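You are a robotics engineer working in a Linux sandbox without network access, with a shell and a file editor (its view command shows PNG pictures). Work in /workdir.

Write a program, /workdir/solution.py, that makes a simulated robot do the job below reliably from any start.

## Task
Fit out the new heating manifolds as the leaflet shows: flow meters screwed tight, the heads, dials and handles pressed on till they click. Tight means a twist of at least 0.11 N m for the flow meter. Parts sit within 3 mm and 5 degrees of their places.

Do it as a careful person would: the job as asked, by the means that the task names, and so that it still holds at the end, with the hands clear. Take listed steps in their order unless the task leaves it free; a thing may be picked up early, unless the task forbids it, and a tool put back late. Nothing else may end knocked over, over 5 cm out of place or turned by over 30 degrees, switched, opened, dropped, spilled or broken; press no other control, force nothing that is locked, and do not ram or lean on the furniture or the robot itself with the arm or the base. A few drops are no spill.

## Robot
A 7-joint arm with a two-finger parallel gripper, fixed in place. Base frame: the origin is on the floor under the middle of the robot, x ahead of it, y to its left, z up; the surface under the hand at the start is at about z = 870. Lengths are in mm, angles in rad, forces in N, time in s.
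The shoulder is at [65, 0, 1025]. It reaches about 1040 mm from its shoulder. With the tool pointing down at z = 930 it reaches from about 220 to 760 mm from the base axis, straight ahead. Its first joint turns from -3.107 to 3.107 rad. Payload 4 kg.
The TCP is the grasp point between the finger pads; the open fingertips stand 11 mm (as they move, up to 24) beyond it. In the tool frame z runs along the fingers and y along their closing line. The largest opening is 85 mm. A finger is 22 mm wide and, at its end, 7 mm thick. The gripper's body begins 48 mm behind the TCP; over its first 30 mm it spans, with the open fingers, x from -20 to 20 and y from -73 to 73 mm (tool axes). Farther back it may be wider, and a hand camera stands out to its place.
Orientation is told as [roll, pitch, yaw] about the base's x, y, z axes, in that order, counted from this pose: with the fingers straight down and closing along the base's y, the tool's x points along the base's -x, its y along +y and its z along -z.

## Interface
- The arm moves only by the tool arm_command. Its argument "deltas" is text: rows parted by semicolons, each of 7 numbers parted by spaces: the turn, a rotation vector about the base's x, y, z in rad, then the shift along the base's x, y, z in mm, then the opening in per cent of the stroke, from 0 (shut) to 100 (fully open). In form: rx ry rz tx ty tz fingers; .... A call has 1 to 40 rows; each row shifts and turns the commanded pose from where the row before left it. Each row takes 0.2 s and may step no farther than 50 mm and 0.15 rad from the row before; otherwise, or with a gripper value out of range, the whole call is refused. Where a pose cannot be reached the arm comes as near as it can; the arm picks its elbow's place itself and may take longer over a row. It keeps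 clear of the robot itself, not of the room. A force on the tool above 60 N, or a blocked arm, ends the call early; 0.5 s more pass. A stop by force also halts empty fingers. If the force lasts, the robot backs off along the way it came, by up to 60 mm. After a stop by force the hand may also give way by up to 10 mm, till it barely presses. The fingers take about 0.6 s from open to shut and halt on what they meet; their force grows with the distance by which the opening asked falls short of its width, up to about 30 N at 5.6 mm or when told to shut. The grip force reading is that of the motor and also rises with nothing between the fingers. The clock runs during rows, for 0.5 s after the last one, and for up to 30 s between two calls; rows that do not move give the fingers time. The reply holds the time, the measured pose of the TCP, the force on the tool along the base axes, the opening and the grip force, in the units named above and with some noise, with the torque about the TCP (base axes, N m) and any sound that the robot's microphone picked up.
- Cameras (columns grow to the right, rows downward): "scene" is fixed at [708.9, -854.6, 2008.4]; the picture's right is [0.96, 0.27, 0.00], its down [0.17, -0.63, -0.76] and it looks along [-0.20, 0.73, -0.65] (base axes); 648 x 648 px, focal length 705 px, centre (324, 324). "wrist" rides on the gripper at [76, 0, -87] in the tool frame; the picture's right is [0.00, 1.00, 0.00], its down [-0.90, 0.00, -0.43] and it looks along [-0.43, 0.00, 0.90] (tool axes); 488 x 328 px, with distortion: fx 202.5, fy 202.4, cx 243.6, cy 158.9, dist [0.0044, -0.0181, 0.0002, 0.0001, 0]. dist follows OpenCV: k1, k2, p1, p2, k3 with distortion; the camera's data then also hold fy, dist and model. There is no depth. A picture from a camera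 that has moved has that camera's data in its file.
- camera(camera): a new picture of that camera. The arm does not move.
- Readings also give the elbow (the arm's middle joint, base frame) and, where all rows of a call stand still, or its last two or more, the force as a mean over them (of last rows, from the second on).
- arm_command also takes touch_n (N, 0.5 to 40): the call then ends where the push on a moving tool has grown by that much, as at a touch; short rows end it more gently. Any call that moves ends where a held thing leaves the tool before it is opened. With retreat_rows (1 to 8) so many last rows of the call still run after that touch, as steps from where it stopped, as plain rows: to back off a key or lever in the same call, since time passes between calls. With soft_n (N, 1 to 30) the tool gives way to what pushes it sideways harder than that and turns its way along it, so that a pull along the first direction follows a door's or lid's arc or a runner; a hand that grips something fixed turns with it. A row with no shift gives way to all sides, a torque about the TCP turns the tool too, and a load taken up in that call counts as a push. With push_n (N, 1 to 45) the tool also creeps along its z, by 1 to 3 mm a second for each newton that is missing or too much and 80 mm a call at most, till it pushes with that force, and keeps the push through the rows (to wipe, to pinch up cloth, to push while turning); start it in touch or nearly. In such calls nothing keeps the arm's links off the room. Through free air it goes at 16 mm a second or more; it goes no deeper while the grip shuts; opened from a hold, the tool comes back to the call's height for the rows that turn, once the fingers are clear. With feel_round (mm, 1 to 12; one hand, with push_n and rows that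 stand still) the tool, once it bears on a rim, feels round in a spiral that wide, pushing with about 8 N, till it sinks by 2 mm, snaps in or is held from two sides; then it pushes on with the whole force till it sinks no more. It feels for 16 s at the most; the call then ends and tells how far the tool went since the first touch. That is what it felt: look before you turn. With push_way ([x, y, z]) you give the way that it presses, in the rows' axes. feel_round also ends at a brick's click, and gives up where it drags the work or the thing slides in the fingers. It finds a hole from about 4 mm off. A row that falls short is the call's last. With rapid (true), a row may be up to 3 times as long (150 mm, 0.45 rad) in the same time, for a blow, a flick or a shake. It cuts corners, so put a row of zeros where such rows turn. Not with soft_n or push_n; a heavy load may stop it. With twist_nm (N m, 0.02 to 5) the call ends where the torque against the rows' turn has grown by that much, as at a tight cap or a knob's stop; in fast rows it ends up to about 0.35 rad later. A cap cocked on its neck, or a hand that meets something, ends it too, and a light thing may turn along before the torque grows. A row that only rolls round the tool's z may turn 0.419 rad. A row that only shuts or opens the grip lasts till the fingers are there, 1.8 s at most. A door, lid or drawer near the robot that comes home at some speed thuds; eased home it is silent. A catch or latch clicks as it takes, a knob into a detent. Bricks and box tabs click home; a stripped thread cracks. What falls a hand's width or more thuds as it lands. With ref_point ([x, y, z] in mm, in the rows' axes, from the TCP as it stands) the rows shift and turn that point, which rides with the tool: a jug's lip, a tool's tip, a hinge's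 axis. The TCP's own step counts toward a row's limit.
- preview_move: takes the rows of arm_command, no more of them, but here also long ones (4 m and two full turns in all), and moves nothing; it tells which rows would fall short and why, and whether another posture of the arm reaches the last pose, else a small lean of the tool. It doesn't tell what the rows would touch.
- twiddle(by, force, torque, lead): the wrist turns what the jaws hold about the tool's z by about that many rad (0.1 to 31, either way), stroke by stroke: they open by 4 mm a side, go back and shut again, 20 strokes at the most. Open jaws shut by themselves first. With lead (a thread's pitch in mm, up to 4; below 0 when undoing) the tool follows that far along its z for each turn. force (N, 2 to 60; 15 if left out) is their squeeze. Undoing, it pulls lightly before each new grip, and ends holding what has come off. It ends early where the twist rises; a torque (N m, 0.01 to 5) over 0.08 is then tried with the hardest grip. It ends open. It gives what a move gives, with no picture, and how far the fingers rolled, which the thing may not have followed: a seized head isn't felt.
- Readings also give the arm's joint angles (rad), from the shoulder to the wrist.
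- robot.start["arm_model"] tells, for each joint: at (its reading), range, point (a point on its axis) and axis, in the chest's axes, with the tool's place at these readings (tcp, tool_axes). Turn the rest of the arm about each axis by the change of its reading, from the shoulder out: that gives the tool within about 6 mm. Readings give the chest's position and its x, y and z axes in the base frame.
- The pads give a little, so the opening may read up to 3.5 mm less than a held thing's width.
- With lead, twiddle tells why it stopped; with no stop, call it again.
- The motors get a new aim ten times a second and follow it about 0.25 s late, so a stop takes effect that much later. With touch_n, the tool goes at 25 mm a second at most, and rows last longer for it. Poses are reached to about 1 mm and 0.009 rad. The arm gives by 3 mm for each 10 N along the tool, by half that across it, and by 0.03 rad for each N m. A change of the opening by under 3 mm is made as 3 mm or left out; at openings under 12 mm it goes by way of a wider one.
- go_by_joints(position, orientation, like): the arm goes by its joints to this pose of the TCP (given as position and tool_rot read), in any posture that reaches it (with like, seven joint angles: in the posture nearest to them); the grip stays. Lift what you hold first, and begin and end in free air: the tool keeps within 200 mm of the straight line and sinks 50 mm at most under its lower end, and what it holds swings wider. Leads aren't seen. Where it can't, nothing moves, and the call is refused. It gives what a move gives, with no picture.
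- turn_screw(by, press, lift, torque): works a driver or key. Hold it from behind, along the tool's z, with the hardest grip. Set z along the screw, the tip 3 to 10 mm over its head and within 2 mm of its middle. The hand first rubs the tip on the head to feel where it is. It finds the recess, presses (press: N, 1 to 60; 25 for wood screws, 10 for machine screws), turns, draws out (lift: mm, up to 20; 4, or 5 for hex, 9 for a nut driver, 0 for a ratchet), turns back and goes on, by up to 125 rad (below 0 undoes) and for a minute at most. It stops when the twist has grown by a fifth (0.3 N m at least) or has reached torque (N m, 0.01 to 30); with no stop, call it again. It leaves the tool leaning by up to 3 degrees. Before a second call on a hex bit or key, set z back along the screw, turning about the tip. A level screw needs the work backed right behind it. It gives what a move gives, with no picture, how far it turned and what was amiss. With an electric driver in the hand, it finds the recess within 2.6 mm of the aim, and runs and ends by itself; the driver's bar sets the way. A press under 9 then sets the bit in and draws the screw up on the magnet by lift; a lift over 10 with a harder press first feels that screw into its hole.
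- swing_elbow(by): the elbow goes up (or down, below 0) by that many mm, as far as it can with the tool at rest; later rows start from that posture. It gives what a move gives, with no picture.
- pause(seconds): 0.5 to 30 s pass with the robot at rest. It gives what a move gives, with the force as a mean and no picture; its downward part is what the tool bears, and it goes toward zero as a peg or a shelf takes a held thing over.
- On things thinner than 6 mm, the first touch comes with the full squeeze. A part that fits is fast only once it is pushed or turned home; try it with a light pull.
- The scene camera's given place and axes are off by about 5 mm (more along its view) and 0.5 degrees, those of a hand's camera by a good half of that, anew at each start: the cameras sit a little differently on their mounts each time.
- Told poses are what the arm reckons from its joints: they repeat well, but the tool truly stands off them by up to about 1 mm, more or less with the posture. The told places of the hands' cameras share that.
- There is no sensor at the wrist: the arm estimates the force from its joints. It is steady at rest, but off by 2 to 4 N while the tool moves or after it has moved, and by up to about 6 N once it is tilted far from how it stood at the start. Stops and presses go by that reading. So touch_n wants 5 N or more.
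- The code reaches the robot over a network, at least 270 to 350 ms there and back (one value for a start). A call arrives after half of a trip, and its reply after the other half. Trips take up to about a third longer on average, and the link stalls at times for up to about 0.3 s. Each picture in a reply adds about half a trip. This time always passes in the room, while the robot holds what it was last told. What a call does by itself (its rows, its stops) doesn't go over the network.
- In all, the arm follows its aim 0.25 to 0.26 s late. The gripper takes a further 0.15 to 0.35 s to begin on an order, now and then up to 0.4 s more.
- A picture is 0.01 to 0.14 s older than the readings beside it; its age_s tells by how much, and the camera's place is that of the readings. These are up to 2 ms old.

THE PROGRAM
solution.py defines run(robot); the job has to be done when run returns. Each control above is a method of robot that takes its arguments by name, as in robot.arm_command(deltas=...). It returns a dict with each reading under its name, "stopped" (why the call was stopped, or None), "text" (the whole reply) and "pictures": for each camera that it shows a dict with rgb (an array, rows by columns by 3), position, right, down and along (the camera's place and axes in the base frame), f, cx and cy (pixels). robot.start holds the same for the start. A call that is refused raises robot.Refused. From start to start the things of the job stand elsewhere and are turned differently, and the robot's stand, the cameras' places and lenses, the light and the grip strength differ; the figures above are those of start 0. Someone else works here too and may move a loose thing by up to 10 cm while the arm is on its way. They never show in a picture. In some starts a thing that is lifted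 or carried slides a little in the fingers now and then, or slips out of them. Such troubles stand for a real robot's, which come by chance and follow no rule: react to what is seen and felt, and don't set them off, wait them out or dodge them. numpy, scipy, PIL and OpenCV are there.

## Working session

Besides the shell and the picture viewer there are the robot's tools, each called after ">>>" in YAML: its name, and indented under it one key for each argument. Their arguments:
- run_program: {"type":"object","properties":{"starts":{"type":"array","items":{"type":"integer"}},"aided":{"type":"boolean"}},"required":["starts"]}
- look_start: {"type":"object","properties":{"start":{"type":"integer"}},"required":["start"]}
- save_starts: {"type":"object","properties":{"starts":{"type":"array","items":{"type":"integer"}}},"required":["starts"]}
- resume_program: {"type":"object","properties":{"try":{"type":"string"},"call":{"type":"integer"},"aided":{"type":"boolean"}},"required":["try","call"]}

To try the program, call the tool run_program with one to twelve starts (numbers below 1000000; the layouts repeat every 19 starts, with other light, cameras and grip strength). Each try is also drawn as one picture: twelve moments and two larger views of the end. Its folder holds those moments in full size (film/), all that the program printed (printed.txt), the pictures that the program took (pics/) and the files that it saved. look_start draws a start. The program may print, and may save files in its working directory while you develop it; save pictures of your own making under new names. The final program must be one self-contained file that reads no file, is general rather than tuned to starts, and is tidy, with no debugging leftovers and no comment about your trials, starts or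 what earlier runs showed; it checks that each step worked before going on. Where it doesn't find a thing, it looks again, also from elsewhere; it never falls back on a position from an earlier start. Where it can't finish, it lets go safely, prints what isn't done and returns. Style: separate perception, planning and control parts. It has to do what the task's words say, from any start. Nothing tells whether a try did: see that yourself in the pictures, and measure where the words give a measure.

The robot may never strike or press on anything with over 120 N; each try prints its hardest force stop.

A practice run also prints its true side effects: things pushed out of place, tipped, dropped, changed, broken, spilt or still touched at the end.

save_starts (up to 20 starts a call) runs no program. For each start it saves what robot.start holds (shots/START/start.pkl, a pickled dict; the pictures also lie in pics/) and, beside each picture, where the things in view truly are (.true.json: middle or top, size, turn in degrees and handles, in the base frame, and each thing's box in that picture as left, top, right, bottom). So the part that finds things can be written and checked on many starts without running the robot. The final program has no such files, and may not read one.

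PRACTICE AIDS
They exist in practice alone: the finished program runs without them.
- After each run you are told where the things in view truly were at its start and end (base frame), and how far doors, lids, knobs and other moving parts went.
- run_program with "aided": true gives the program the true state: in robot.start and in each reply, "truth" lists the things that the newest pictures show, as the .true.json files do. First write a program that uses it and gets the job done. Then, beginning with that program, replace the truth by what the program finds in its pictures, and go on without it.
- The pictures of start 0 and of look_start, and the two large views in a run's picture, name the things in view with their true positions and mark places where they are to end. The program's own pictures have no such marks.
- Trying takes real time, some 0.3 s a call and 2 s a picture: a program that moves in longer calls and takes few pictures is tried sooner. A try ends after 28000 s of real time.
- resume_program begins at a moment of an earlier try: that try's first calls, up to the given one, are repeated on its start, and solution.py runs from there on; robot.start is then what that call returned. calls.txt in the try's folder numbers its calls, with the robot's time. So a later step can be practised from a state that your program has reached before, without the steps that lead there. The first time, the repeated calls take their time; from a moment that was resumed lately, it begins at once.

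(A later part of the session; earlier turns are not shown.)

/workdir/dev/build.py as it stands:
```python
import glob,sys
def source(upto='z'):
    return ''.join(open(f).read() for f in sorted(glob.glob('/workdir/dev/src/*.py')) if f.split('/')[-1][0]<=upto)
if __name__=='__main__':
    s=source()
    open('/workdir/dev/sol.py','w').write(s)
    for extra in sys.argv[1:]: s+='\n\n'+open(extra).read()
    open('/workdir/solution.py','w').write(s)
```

>>> run_program:
  starts: [245,247,248,249,250,251,252,253]

```text
start 245: the program ran to its end; ended at 2281 s after 870 calls; force stops 0; side effects: none; picture: runs/039_start245/film.png
truly, at the start (base frame, mm): valve insert middle [667.0, -48.0, 888.0], turned -31.0 degrees; valve insert middle [384.0, 49.0, 888.0], turned -124.0 degrees; valve insert middle [376.0, 145.0, 888.0], turned -126.0 degrees; valve insert middle [712.0, 55.0, 888.0], turned -145.0 degrees; flow meter middle [478.0, -12.0, 895.0], turned -101.0 degrees; valve head middle [384.0, -355.0, 890.0], turned 115.0 degrees; flow meter middle [601.0, -85.0, 883.0], turned -99.0 degrees; valve head middle [650.0, -264.0, 890.0], turned -147.0 degrees; flow meter middle [595.0, 2.0, 883.0], turned -54.0 degrees; valve head middle [488.0, -565.0, 890.0], turned -12.0 degrees; flow meter middle [548.0, 322.0, 883.0], turned 7.0 degrees; valve head middle [531.0, -371.0, 890.0], turned 72.0 degrees; dial thermometer middle [663.0, 158.0, 886.0], turned -150.0 degrees; wing handle middle [583.0, -525.0, 878.0], turned 58.0 degrees; dial thermometer middle [390.0, 364.0, 886.0], turned -97.0 degrees; wing handle middle [422.0, -494.0, 878.0], turned 174.0 degrees
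truly, at the end (base frame, mm): flow meter middle [442.0, -185.0, 967.0], turned 161.0 degrees; valve head middle [526.0, -110.0, 964.0], turned -92.0 degrees; flow meter middle [442.0, -135.0, 967.0], turned 175.0 degrees; valve head middle [526.0, -260.0, 964.0], turned 36.0 degrees; flow meter middle [442.0, -85.0, 967.0], turned 40.0 degrees; valve head middle [526.0, -210.0, 964.0], turned -30.0 degrees; flow meter middle [442.0, -235.0, 967.0], turned -12.0 degrees; valve head middle [526.0, -160.0, 964.0], turned -30.0 degrees; dial thermometer middle [442.0, -27.0, 946.0], turned -50.0 degrees; wing handle middle [442.0, 38.0, 950.0], turned 90.0 degrees; dial thermometer middle [526.0, -27.0, 946.0], turned 97.0 degrees; wing handle middle [526.0, 38.0, 950.0], turned 90.0 degrees; brackets drawer middle [846.0, -46.0, 1063.0], slid to 0.0 (shut 0.0, open 160.0); dowels drawer middle [846.0, -46.0, 1145.0], slid to 0.0 (shut 0.0, open 160.0); coach screws drawer middle [846.0, -46.0, 981.0], slid to 0.0 (shut 0.0, open 160.0); blocks drawer middle [846.0, -182.0, 1063.0], slid to 0.0 (shut 0.0, open 160.0)
truly, parts that move: brackets drawer slides from 0 (shut) to 160 (open) mm: 0 at the start, 0 to 0 on the way, 0 at the end; dowels drawer slides from 0 (shut) to 160 (open) mm: 0 at the start, 0 to 0 on the way, 0 at the end; coach screws drawer slides from 0 (shut) to 160 (open) mm: 0 at the start, 0 to 0 on the way, 0 at the end; blocks drawer slides from 0 (shut) to 160 (open) mm: 0 at the start, 0 to 0 on the way, 0 at the end
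All parts are fitted.

start 247: the program ran to its end; ended at 2638 s after 975 calls; force stops 0; side effects: none; picture: runs/039_start247/film.png
truly, at the start (base frame, mm): valve insert middle [292.0, 478.0, 888.0], turned 49.0 degrees; valve insert middle [146.0, 354.0, 888.0], turned -173.0 degrees; valve insert middle [-51.0, 535.0, 888.0], turned -155.0 degrees; valve insert middle [-30.0, 510.0, 881.0], turned 36.0 degrees; flow meter middle [238.0, 302.0, 895.0], turned 149.0 degrees; valve head middle [629.0, -11.0, 890.0], turned 9.0 degrees; flow meter middle [190.0, 396.0, 883.0], turned 149.0 degrees; valve head middle [600.0, 171.0, 890.0], turned 51.0 degrees; flow meter middle [226.0, 505.0, 883.0], turned 142.0 degrees; valve head middle [680.0, 77.0, 890.0], turned 174.0 degrees; flow meter middle [332.0, 425.0, 883.0], turned 19.0 degrees; valve head middle [511.0, 326.0, 890.0], turned -133.0 degrees; dial thermometer middle [11.0, 589.0, 886.0], turned -47.0 degrees; wing handle middle [703.0, -171.0, 878.0], turned 109.0 degrees; dial thermometer middle [102.0, 582.0, 886.0], turned -70.0 degrees; wing handle middle [786.0, 69.0, 878.0], turned -126.0 degrees
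truly, at the end (base frame, mm): flow meter middle [373.0, 111.0, 967.0], turned -103.0 degrees; valve head middle [450.0, 153.0, 964.0], turned -106.0 degrees; flow meter middle [302.0, 182.0, 967.0], turned -112.0 degrees; valve head middle [343.0, 259.0, 964.0], turned 85.0 degrees; flow meter middle [267.0, 217.0, 967.0], turned 22.0 degrees; valve head middle [414.0, 189.0, 964.0], turned 91.0 degrees; flow meter middle [337.0, 146.0, 967.0], turned 92.0 degrees; valve head middle [379.0, 224.0, 964.0], turned -150.0 degrees; dial thermometer middle [226.0, 258.0, 946.0], turned -34.0 degrees; wing handle middle [180.0, 304.0, 950.0], turned -45.0 degrees; dial thermometer middle [285.0, 318.0, 946.0], turned 140.0 degrees; wing handle middle [239.0, 363.0, 950.0], turned -44.0 degrees; brackets drawer middle [524.0, 530.0, 1063.0], slid to 0.0 (shut 0.0, open 160.0); dowels drawer middle [524.0, 530.0, 1145.0], slid to 0.0 (shut 0.0, open 160.0); nickel bars drawer middle [399.0, 655.0, 1063.0], slid to 0.0 (shut 0.0, open 160.0); brass pulls drawer middle [399.0, 655.0, 1145.0], slid to 0.0 (shut 0.0, open 160.0)
truly, parts that move: brackets drawer slides from 0 (shut) to 160 (open) mm: 0 at the start, 0 to 0 on the way, 0 at the end; dowels drawer slides from 0 (shut) to 160 (open) mm: 0 at the start, 0 to 0 on the way, 0 at the end; nickel bars drawer slides from 0 (shut) to 160 (open) mm: 0 at the start, 0 to 0 on the way, 0 at the end; brass pulls drawer slides from 0 (shut) to 160 (open) mm: 0 at the start, 0 to 0 on the way, 0 at the end
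All parts are fitted.

start 248: the program ran to its end; ended at 2183 s after 827 calls; force stops 0; side effects: none; picture: runs/039_start248/film.png
truly, at the start (base frame, mm): valve insert middle [430.0, 189.0, 888.0], turned 83.0 degrees; valve insert middle [653.0, -65.0, 888.0], turned -166.0 degrees; valve insert middle [425.0, -41.0, 888.0], turned 156.0 degrees; valve insert middle [508.0, 364.0, 888.0], turned -81.0 degrees; flow meter middle [689.0, 103.0, 883.0], turned 162.0 degrees; valve head middle [598.0, -433.0, 890.0], turned -116.0 degrees; flow meter middle [643.0, 231.0, 883.0], turned -140.0 degrees; valve head middle [474.0, -605.0, 890.0], turned -48.0 degrees; flow meter middle [620.0, 95.0, 883.0], turned 82.0 degrees; valve head middle [464.0, -364.0, 890.0], turned 149.0 degrees; flow meter middle [652.0, 185.0, 883.0], turned 159.0 degrees; valve head middle [510.0, -506.0, 890.0], turned -88.0 degrees; dial thermometer middle [574.0, 306.0, 894.0], turned -128.0 degrees; wing handle middle [709.0, -486.0, 878.0], turned 141.0 degrees; dial thermometer middle [533.0, 60.0, 898.0], turned 160.0 degrees; wing handle middle [602.0, -673.0, 878.0], turned 124.0 degrees
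truly, at the end (base frame, mm): flow meter middle [492.0, -235.0, 967.0], turned 39.0 degrees; valve head middle [576.0, -210.0, 964.0], turned 15.0 degrees; flow meter middle [492.0, -85.0, 967.0], turned -156.0 degrees; valve head middle [576.0, -110.0, 964.0], turned 138.0 degrees; flow meter middle [492.0, -185.0, 967.0], turned -2.0 degrees; valve head middle [576.0, -260.0, 964.0], turned 0.0 degrees; flow meter middle [492.0, -135.0, 967.0], turned 157.0 degrees; valve head middle [576.0, -160.0, 964.0], turned -25.0 degrees; dial thermometer middle [492.0, -27.0, 946.0], turned 111.0 degrees; wing handle middle [492.0, 38.0, 950.0], turned -90.0 degrees; dial thermometer middle [576.0, -27.0, 946.0], turned -14.0 degrees; wing handle middle [576.0, 38.0, 950.0], turned -90.0 degrees; beech dowel middle [881.0, -71.0, 1133.0], turned -94.0 degrees; brackets drawer middle [896.0, -46.0, 1063.0], slid to 0.0 (shut 0.0, open 160.0); dowels drawer middle [896.0, -46.0, 1145.0], slid to 0.0 (shut 0.0, open 160.0); coach screws drawer middle [896.0, -46.0, 981.0], slid to 0.0 (shut 0.0, open 160.0)
truly, parts that move: brackets drawer slides from 0 (shut) to 160 (open) mm: 0 at the start, 0 to 0 on the way, 0 at the end; dowels drawer slides from 0 (shut) to 160 (open) mm: 0 at the start, 0 to 0 on the way, 0 at the end; coach screws drawer slides from 0 (shut) to 160 (open) mm: 0 at the start, 0 to 0 on the way, 0 at the end
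All parts are fitted.

start 249: the program ran to its end; ended at 2102 s after 766 calls; force stops 0; side effects: none; picture: runs/039_start249/film.png
truly, at the start (base frame, mm): valve insert middle [553.0, 337.0, 888.0], turned -16.0 degrees; valve insert middle [360.0, 452.0, 888.0], turned 124.0 degrees; valve insert middle [278.0, 203.0, 888.0], turned -101.0 degrees; valve insert middle [611.0, 293.0, 888.0], turned 103.0 degrees; flow meter middle [392.0, 73.0, 915.0], turned -1.0 degrees; valve head middle [482.0, -338.0, 890.0], turned 113.0 degrees; flow meter middle [524.0, 225.0, 883.0], turned 16.0 degrees; valve head middle [387.0, -437.0, 890.0], turned -99.0 degrees; flow meter middle [546.0, 30.0, 883.0], turned -74.0 degrees; valve head middle [313.0, -479.0, 890.0], turned -158.0 degrees; flow meter middle [271.0, 353.0, 883.0], turned 101.0 degrees; valve head middle [351.0, -266.0, 890.0], turned -161.0 degrees; dial thermometer middle [423.0, 460.0, 886.0], turned -2.0 degrees; wing handle middle [609.0, -545.0, 878.0], turned -14.0 degrees; dial thermometer middle [299.0, 473.0, 886.0], turned 150.0 degrees; wing handle middle [408.0, -588.0, 878.0], turned 157.0 degrees
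truly, at the end (base frame, mm): flow meter middle [342.0, 15.0, 967.0], turned 81.0 degrees; valve head middle [426.0, -110.0, 964.0], turned -40.0 degrees; flow meter middle [342.0, -135.0, 967.0], turned 114.0 degrees; valve head middle [426.0, -60.0, 964.0], turned 12.0 degrees; flow meter middle [342.0, -85.0, 967.0], turned 15.0 degrees; valve head middle [426.0, -160.0, 964.0], turned -11.0 degrees; flow meter middle [342.0, -35.0, 967.0], turned -35.0 degrees; valve head middle [426.0, -10.0, 964.0], turned -3.0 degrees; dial thermometer middle [342.0, 73.0, 946.0], turned -44.0 degrees; wing handle middle [342.0, 138.0, 950.0], turned -90.0 degrees; dial thermometer middle [426.0, 73.0, 946.0], turned -86.0 degrees; wing handle middle [426.0, 138.0, 950.0], turned 90.0 degrees; nickel bars drawer middle [746.0, 231.0, 1063.0], slid to 0.0 (shut 0.0, open 160.0); brass pulls drawer middle [746.0, 231.0, 1145.0], slid to 0.0 (shut 0.0, open 160.0); brackets drawer middle [746.0, 54.0, 1063.0], slid to 0.0 (shut 0.0, open 160.0); dowels drawer middle [746.0, 54.0, 1145.0], slid to 0.0 (shut 0.0, open 160.0)
truly, parts that move: nickel bars drawer slides from 0 (shut) to 160 (open) mm: 0 at the start, 0 to 0 on the way, 0 at the end; brass pulls drawer slides from 0 (shut) to 160 (open) mm: 0 at the start, 0 to 0 on the way, 0 at the end; brackets drawer slides from 0 (shut) to 160 (open) mm: 0 at the start, 0 to 0 on the way, 0 at the end; dowels drawer slides from 0 (shut) to 160 (open) mm: 0 at the start, 0 to 0 on the way, 0 at the end
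All parts are fitted.

start 250: the program ran to its end; ended at 2685 s after 1059 calls; force stops 0; side effects: none; picture: runs/039_start250/film.png
truly, at the start (base frame, mm): valve insert middle [441.0, 460.0, 888.0], turned 117.0 degrees; valve insert middle [630.0, 127.0, 888.0], turned -172.0 degrees; valve insert middle [614.0, 323.0, 888.0], turned -84.0 degrees; valve insert middle [376.0, 468.0, 888.0], turned 128.0 degrees; flow meter middle [529.0, 21.0, 883.0], turned -96.0 degrees; valve head middle [417.0, -406.0, 890.0], turned -81.0 degrees; flow meter middle [569.0, 392.0, 883.0], turned -55.0 degrees; valve head middle [552.0, -248.0, 890.0], turned -112.0 degrees; flow meter middle [536.0, -72.0, 883.0], turned -6.0 degrees; valve head middle [429.0, -536.0, 890.0], turned 92.0 degrees; flow meter middle [598.0, -11.0, 883.0], turned -66.0 degrees; valve head middle [519.0, -377.0, 890.0], turned 32.0 degrees; dial thermometer middle [365.0, 204.0, 883.0], turned 74.0 degrees; wing handle middle [361.0, -512.0, 878.0], turned 170.0 degrees; dial thermometer middle [593.0, 195.0, 886.0], turned -49.0 degrees; wing handle middle [451.0, -296.0, 878.0], turned 52.0 degrees
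truly, at the end (base frame, mm): flow meter middle [392.0, 15.0, 967.0], turned 20.0 degrees; valve head middle [476.0, -110.0, 964.0], turned -155.0 degrees; flow meter middle [392.0, -135.0, 967.0], turned -22.0 degrees; valve head middle [476.0, -10.0, 964.0], turned -75.0 degrees; flow meter middle [392.0, -85.0, 967.0], turned 165.0 degrees; valve head middle [476.0, -160.0, 964.0], turned 2.0 degrees; flow meter middle [392.0, -35.0, 967.0], turned -64.0 degrees; valve head middle [476.0, -59.0, 964.0], turned 104.0 degrees; dial thermometer middle [392.0, 73.0, 946.0], turned -97.0 degrees; wing handle middle [392.0, 138.0, 950.0], turned 89.0 degrees; dial thermometer middle [476.0, 73.0, 946.0], turned -53.0 degrees; wing handle middle [476.0, 138.0, 950.0], turned 90.0 degrees; nickel bars drawer middle [796.0, 231.0, 1063.0], slid to 0.0 (shut 0.0, open 160.0); brass pulls drawer middle [796.0, 231.0, 1145.0], slid to 0.0 (shut 0.0, open 160.0); brackets drawer middle [796.0, 54.0, 1063.0], slid to 0.0 (shut 0.0, open 160.0); dowels drawer middle [796.0, 54.0, 1145.0], slid to 0.0 (shut 0.0, open 160.0)
truly, parts that move: nickel bars drawer slides from 0 (shut) to 160 (open) mm: 0 at the start, 0 to 0 on the way, 0 at the end; brass pulls drawer slides from 0 (shut) to 160 (open) mm: 0 at the start, 0 to 0 on the way, 0 at the end; brackets drawer slides from 0 (shut) to 160 (open) mm: 0 at the start, 0 to 0 on the way, 0 at the end; dowels drawer slides from 0 (shut) to 160 (open) mm: 0 at the start, 0 to 0 on the way, 0 at the end
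All parts are fitted.

start 251: the program ran to its end; ended at 2330 s after 902 calls; force stops 0; side effects: none; picture: runs/039_start251/film.png
truly, at the start (base frame, mm): valve insert middle [377.0, 401.0, 888.0], turned 130.0 degrees; valve insert middle [489.0, 464.0, 888.0], turned -137.0 degrees; valve insert middle [382.0, 306.0, 888.0], turned -106.0 degrees; valve insert middle [652.0, 83.0, 888.0], turned 95.0 degrees; flow meter middle [599.0, 284.0, 883.0], turned -118.0 degrees; valve head middle [593.0, -71.0, 890.0], turned -135.0 degrees; flow meter middle [492.0, 93.0, 895.0], turned 93.0 degrees; valve head middle [419.0, -497.0, 890.0], turned 84.0 degrees; flow meter middle [581.0, 386.0, 883.0], turned -85.0 degrees; valve head middle [560.0, -397.0, 890.0], turned -136.0 degrees; flow meter middle [609.0, 235.0, 883.0], turned 65.0 degrees; valve head middle [540.0, -497.0, 890.0], turned -112.0 degrees; dial thermometer middle [388.0, 111.0, 886.0], turned -171.0 degrees; wing handle middle [486.0, -582.0, 878.0], turned 144.0 degrees; dial thermometer middle [420.0, 514.0, 886.0], turned -157.0 degrees; wing handle middle [530.0, -298.0, 878.0], turned 44.0 degrees
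truly, at the end (base frame, mm): flow meter middle [442.0, 15.0, 967.0], turned -23.0 degrees; valve head middle [526.0, -10.0, 964.0], turned 10.0 degrees; flow meter middle [442.0, -85.0, 967.0], turned 30.0 degrees; valve head middle [526.0, -110.0, 964.0], turned -1.0 degrees; flow meter middle [442.0, -35.0, 967.0], turned -10.0 degrees; valve head middle [526.0, -60.0, 964.0], turned 142.0 degrees; flow meter middle [442.0, -135.0, 967.0], turned 46.0 degrees; valve head middle [526.0, -160.0, 964.0], turned -124.0 degrees; dial thermometer middle [442.0, 73.0, 946.0], turned 12.0 degrees; wing handle middle [442.0, 138.0, 950.0], turned 90.0 degrees; dial thermometer middle [526.0, 73.0, 946.0], turned -110.0 degrees; wing handle middle [526.0, 138.0, 950.0], turned -90.0 degrees; brackets drawer middle [846.0, 54.0, 1063.0], slid to 0.0 (shut 0.0, open 160.0); dowels drawer middle [846.0, 54.0, 1145.0], slid to 0.0 (shut 0.0, open 160.0); jointing biscuit middle [806.0, -82.0, 1130.0], turned -88.0 degrees; coach screws drawer middle [846.0, 54.0, 981.0], slid to 0.0 (shut 0.0, open 160.0)
truly, parts that move: brackets drawer slides from 0 (shut) to 160 (open) mm: 0 at the start, 0 to 0 on the way, 0 at the end; dowels drawer slides from 0 (shut) to 160 (open) mm: 0 at the start, 0 to 0 on the way, 0 at the end; coach screws drawer slides from 0 (shut) to 160 (open) mm: 0 at the start, 0 to 0 on the way, 0 at the end
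All parts are fitted.

start 252: the program ran to its end; ended at 2293 s after 904 calls; force stops 0; side effects: none; picture: runs/039_start252/film.png
truly, at the start (base frame, mm): valve insert middle [678.0, 156.0, 888.0], turned 159.0 degrees; valve insert middle [529.0, 288.0, 888.0], turned 153.0 degrees; valve insert middle [711.0, 319.0, 888.0], turned -17.0 degrees; valve insert middle [580.0, 305.0, 888.0], turned -31.0 degrees; flow meter middle [377.0, 365.0, 883.0], turned -79.0 degrees; valve head middle [653.0, 49.0, 890.0], turned 169.0 degrees; flow meter middle [375.0, 133.0, 883.0], turned -93.0 degrees; valve head middle [676.0, -172.0, 890.0], turned 87.0 degrees; flow meter middle [489.0, 205.0, 895.0], turned 64.0 degrees; valve head middle [548.0, -230.0, 890.0], turned -77.0 degrees; flow meter middle [618.0, 496.0, 883.0], turned -70.0 degrees; valve head middle [725.0, -291.0, 890.0], turned -1.0 degrees; dial thermometer middle [533.0, 528.0, 890.0], turned 5.0 degrees; wing handle middle [532.0, -363.0, 878.0], turned 48.0 degrees; dial thermometer middle [429.0, 568.0, 886.0], turned 28.0 degrees; wing handle middle [468.0, -275.0, 878.0], turned -33.0 degrees
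truly, at the end (base frame, mm): flow meter middle [442.0, -35.0, 967.0], turned 159.0 degrees; valve head middle [526.0, 90.0, 964.0], turned 4.0 degrees; flow meter middle [442.0, 15.0, 967.0], turned -136.0 degrees; valve head middle [526.0, -10.0, 963.0], turned 135.0 degrees; flow meter middle [442.0, 65.0, 967.0], turned -131.0 degrees; valve head middle [526.0, 40.0, 964.0], turned 66.0 degrees; flow meter middle [442.0, 115.0, 967.0], turned 65.0 degrees; valve head middle [526.0, -60.0, 964.0], turned 25.0 degrees; dial thermometer middle [442.0, 173.0, 946.0], turned -43.0 degrees; wing handle middle [442.0, 238.0, 950.0], turned 90.0 degrees; dial thermometer middle [526.0, 173.0, 946.0], turned -123.0 degrees; wing handle middle [526.0, 238.0, 950.0], turned -90.0 degrees; brackets drawer middle [846.0, 154.0, 1063.0], slid to 0.0 (shut 0.0, open 160.0); dowels drawer middle [846.0, 154.0, 1145.0], slid to 0.0 (shut 0.0, open 160.0); coach screws drawer middle [846.0, 154.0, 981.0], slid to 0.0 (shut 0.0, open 160.0); blocks drawer middle [846.0, 18.0, 1063.0], slid to 0.0 (shut 0.0, open 160.0)
truly, parts that move: brackets drawer slides from 0 (shut) to 160 (open) mm: 0 at the start, 0 to 0 on the way, 0 at the end; dowels drawer slides from 0 (shut) to 160 (open) mm: 0 at the start, 0 to 0 on the way, 0 at the end; coach screws drawer slides from 0 (shut) to 160 (open) mm: 0 at the start, 0 to 0 on the way, 0 at the end; blocks drawer slides from 0 (shut) to 160 (open) mm: 0 at the start, 0 to 0 on the way, 0 at the end
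All parts are fitted.

start 253: the program ran to its end; ended at 2097 s after 801 calls; force stops 0; side effects: none; picture: runs/039_start253/film.png
truly, at the start (base frame, mm): valve insert middle [526.0, -254.0, 888.0], turned 46.0 degrees; valve insert middle [580.0, -390.0, 888.0], turned 77.0 degrees; valve insert middle [506.0, -452.0, 888.0], turned 2.0 degrees; valve insert middle [692.0, -113.0, 888.0], turned 125.0 degrees; flow meter middle [533.0, -332.0, 883.0], turned -57.0 degrees; valve head middle [34.0, -685.0, 890.0], turned 176.0 degrees; flow meter middle [593.0, 7.0, 883.0], turned -67.0 degrees; valve head middle [227.0, -735.0, 890.0], turned -58.0 degrees; flow meter middle [674.0, -210.0, 883.0], turned -172.0 degrees; valve head middle [-10.0, -586.0, 890.0], turned -164.0 degrees; flow meter middle [400.0, -493.0, 883.0], turned 115.0 degrees; valve head middle [222.0, -585.0, 890.0], turned -19.0 degrees; dial thermometer middle [658.0, -52.0, 886.0], turned -6.0 degrees; wing handle middle [121.0, -698.0, 878.0], turned 47.0 degrees; dial thermometer middle [492.0, -147.0, 895.0], turned 165.0 degrees; wing handle middle [84.0, -531.0, 878.0], turned -29.0 degrees
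truly, at the end (base frame, mm): flow meter middle [288.0, -337.0, 967.0], turned 19.0 degrees; valve head middle [330.0, -414.0, 964.0], turned -52.0 degrees; flow meter middle [217.0, -408.0, 967.0], turned 49.0 degrees; valve head middle [294.0, -450.0, 964.0], turned 168.0 degrees; flow meter middle [252.0, -373.0, 967.0], turned -35.0 degrees; valve head middle [259.0, -485.0, 964.0], turned -10.0 degrees; flow meter middle [323.0, -302.0, 967.0], turned 35.0 degrees; valve head middle [365.0, -379.0, 963.0], turned 146.0 degrees; dial thermometer middle [364.0, -261.0, 946.0], turned -58.0 degrees; wing handle middle [410.0, -215.0, 950.0], turned -135.0 degrees; dial thermometer middle [423.0, -320.0, 946.0], turned 144.0 degrees; wing handle middle [470.0, -274.0, 950.0], turned 45.0 degrees; brackets drawer middle [636.0, -560.0, 1063.0], slid to 0.0 (shut 0.0, open 160.0); dowels drawer middle [636.0, -560.0, 1145.0], slid to 0.0 (shut 0.0, open 160.0); coach screws drawer middle [636.0, -560.0, 981.0], slid to 0.0 (shut 0.0, open 160.0); nickel bars drawer middle [761.0, -435.0, 1063.0], slid to 0.0 (shut 0.0, open 160.0)
truly, parts that move: brackets drawer slides from 0 (shut) to 160 (open) mm: 0 at the start, 0 to 0 on the way, 0 at the end; dowels drawer slides from 0 (shut) to 160 (open) mm: 0 at the start, 0 to 0 on the way, 0 at the end; coach screws drawer slides from 0 (shut) to 160 (open) mm: 0 at the start, 0 to 0 on the way, 0 at the end; nickel bars drawer slides from 0 (shut) to 160 (open) mm: 0 at the start, 0 to 0 on the way, 0 at the end
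All parts are fitted.
```

```bash
cd /workdir; ls; diff -rq dev/src dev/src_w15b; for d in runs/039_start*; do echo $d $(grep -c "" $d/trace.txt); grep -h "TROUBLE\|MOVED\|LOST\|SEARCH\|NONE\|SHOVE\|SHORT\|NOLOW\|TRAWL\|NOGRASP\|CRASH\|END\|THUMB" $d/trace.txt | cut -c1-140 | head -12; done
```

```text
dev
pics
runs
shots
solution.py
start0
runs/039_start245 171
328 732s   TROUBLE in advance Trouble the valve head is not where it was at [160, -40, 87] ['take']
870 2280s END cpu 92 []
runs/039_start247 199
59 152s   NOGRASP
59 152s   TROUBLE in advance Trouble the flow meter could not be lifted at [68, 142, 74] ['take']
104 268s   TROUBLE in advance Slip the part slipped out of the fingers at [121, -83, 136] ['carry', 'ferry']
124 307s   inhand MOVED [ 0.3 -0.3  2.9] [ 0. 11. -0.] 
267 652s   TROUBLE in advance Trouble the valve head is not where it was at [18, 71, 141] []
282 686s   TROUBLE in advance Slip the part slipped out of the fingers at [167, -247, 85] ['carry', 'ferry']
955 2594s   inhand MOVED [-0.  -0.2  5.8] [-0.  0. -1.] 
975 2638s END cpu 113 []
runs/039_start248 170
51 131s   TROUBLE in advance Trouble the valve head is not where it was at [-44, -353, 80] ['take']
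290 672s   NOGRASP
290 672s   TROUBLE in advance Trouble the valve head could not be lifted at [81, -371, 61] ['take']
307 709s   NOLOW
827 2183s END cpu 84 []
runs/039_start249 162
223 523s   TROUBLE in advance Slip the part slipped out of the fingers at [61, -412, 93] ['carry', 'ferry']
701 1968s   TROUBLE in advance Slip the part slipped out of the fingers at [150, -416, 68] ['carry', 'ferry']
766 2101s END cpu 70 []
runs/039_start250 224
394 856s   TROUBLE in advance Slip the part slipped out of the fingers at [47, -234, 180] ['carry', 'ferry']
505 1088s   TROUBLE in advance Slip the part slipped out of the fingers at [129, 41, 77] ['carry', 'ferry']
566 1234s   TROUBLE in advance Miss the flow meter did not go on at [-42, -59, 145] ['fit']
575 1260s TRAWL 8
584 1276s   NOGRASP
839 2239s   TROUBLE in advance Slip the part slipped out of the fingers at [77, -424, 68] ['carry', 'ferry']
882 2328s   TROUBLE in advance Slip the part slipped out of the fingers at [116, 5, 91] ['carry', 'ferry']
974 2512s   TROUBLE in advance Slip the part slipped out of the fingers at [-71, -572, 69] ['take', 'grasp']
1038 2640s   inhand MOVED [-0.5  0.2  8.4] [ 0.  4. -1.] 
1059 2685s END cpu 98 []
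runs/039_start251 190
231 510s   TROUBLE in advance Trouble the valve head is not where it was at [66, -544, 70] ['take']
296 650s   TROUBLE in advance Slip the part slipped out of the fingers at [-69, -587, 61] ['take', 'grasp']
506 1202s   inhand MOVED [-0.8  0.3  6. ] [0. 3. 0.] 
602 1507s   NOLOW
637 1597s   TROUBLE in advance Trouble the flow meter has twisted in the fingers at [-43, -158, 146] ['fit', 'check_hold']
902 2329s END cpu 98 []
runs/039_start252 181
904 2292s END cpu 92 []
runs/039_start253 166
226 512s   TROUBLE in advance Trouble the valve head is not where it was at [159, -41, 88] ['take']
801 2096s END cpu 86 []
```

```bash
cd /workdir; cd dev && python build.py && cd .. && wc solution.py && python -m py_compile solution.py && grep -n "open(\|pickle\|truth\|trace\|print(\|imwrite\|\.save\|os\.\|sys\." solution.py | head -20; head -60 solution.py; tail -40 solution.py
```

```text
  3106  17980 149379 solution.py
1308:def trace_edges(kind, T, picture, reach):
1358:        traces = []
1360:            points, normals, places, *rest = trace_edges(kind, poses[0], picture, reach)
1361:            traces.append((places - np.sum(picture.view.project(apply(poses, points)) * normals, -1), *rest))
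1362:        misses, clearness, outward = map(np.hstack, zip(*traces))
3102:        print(f'Stopped: {trouble}.')
3106:        print('Not fitted: ' + ', '.join(undone) + '.' if undone else 'All parts are fitted.')
"""Fits out a pair of heating manifolds in the order of their leaflet.

Valve inserts and then heads go on the return bar, flow meters on the flow bar,
and last come the dials and the handles, red for flow and blue for return.
A part that does not lie ready for a grip from above is first stood up on the
bench or in the drilled block. Lengths are in mm, angles in rad, forces in N.

Parts of the program: geometry, models, perception, planning, control, the job.
"""
import itertools
from contextlib import suppress
from dataclasses import dataclass, field, replace
from functools import cached_property, lru_cache, partial

import cv2
import numpy as np
from scipy import ndimage
from scipy.linalg import block_diag
from scipy.optimize import least_squares
from scipy.spatial.transform import Rotation

# =============================================================================
# Geometry
# =============================================================================

X, Y, Z = np.eye(3)


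def norm(v):
    return np.linalg.norm(v, axis=-1)


def unit(v):
    return v / np.maximum(norm(v), 1e-9)[..., None]


def circle(count):
    return np.arange(count) * 2 * np.pi / count


def heading(angle):
    """Level unit vectors at these angles from the x axis."""
    return np.stack([np.cos(angle), np.sin(angle), np.zeros_like(angle)], -1)


def pose(position=(0, 0, 0), rotation=np.eye(3)):
    """A 4 x 4 pose, or a stack of them."""
    position = np.asarray(position, float)
    shape = np.broadcast_shapes(position.shape[:-1], rotation.shape[:-2])
    result = np.zeros(shape + (4, 4))
    result[..., :3, :3], result[..., :3, 3], result[..., 3, 3] = rotation, position, 1
    return result


def rotation_by(vector):
    vector = np.asarray(vector, float)
    return Rotation.from_rotvec(vector.reshape(-1, 3)).as_matrix().reshape(vector.shape + (3,))


def turn(axis, angle):
                if searches == 2 and seat.kind in self.site.missing():
                    self.suspects += self.site.seats_round(seat.top, np.inf)

    def work(self):
        self.lookout.set_up()
        self.make_room()
        for _ in range(2):
            for seat in self.site.seats:
                self.fill(seat)
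            self.lookout.check_all_seats()
            if not self.undone():
                return

    def undone(self):
        seats = self.site.seats or seats_on(np.eye(4))
        return [seat.kind.name for seat in seats if seat.part is None]

    def stand_back(self):
        """Leaves the hand empty, open and well clear of the work."""
        if self.arm.holding:
            with suppress(Trouble):
                self.hand.put_aside()
        self.hand.hold(None, None)
        if self.site.bench is not None:
            with suppress(Trouble):
                self.pilot.rise()
                self.arm.shift(Z * 40, touch_n=15)
                self.arm.set_opening(STROKE)


def run(robot):
    job = Job(robot)
    try:
        job.work()
    except Trouble as trouble:
        print(f'Stopped: {trouble}.')
    finally:
        job.stand_back()
        undone = job.undone()
        print('Not fitted: ' + ', '.join(undone) + '.' if undone else 'All parts are fitted.')
```

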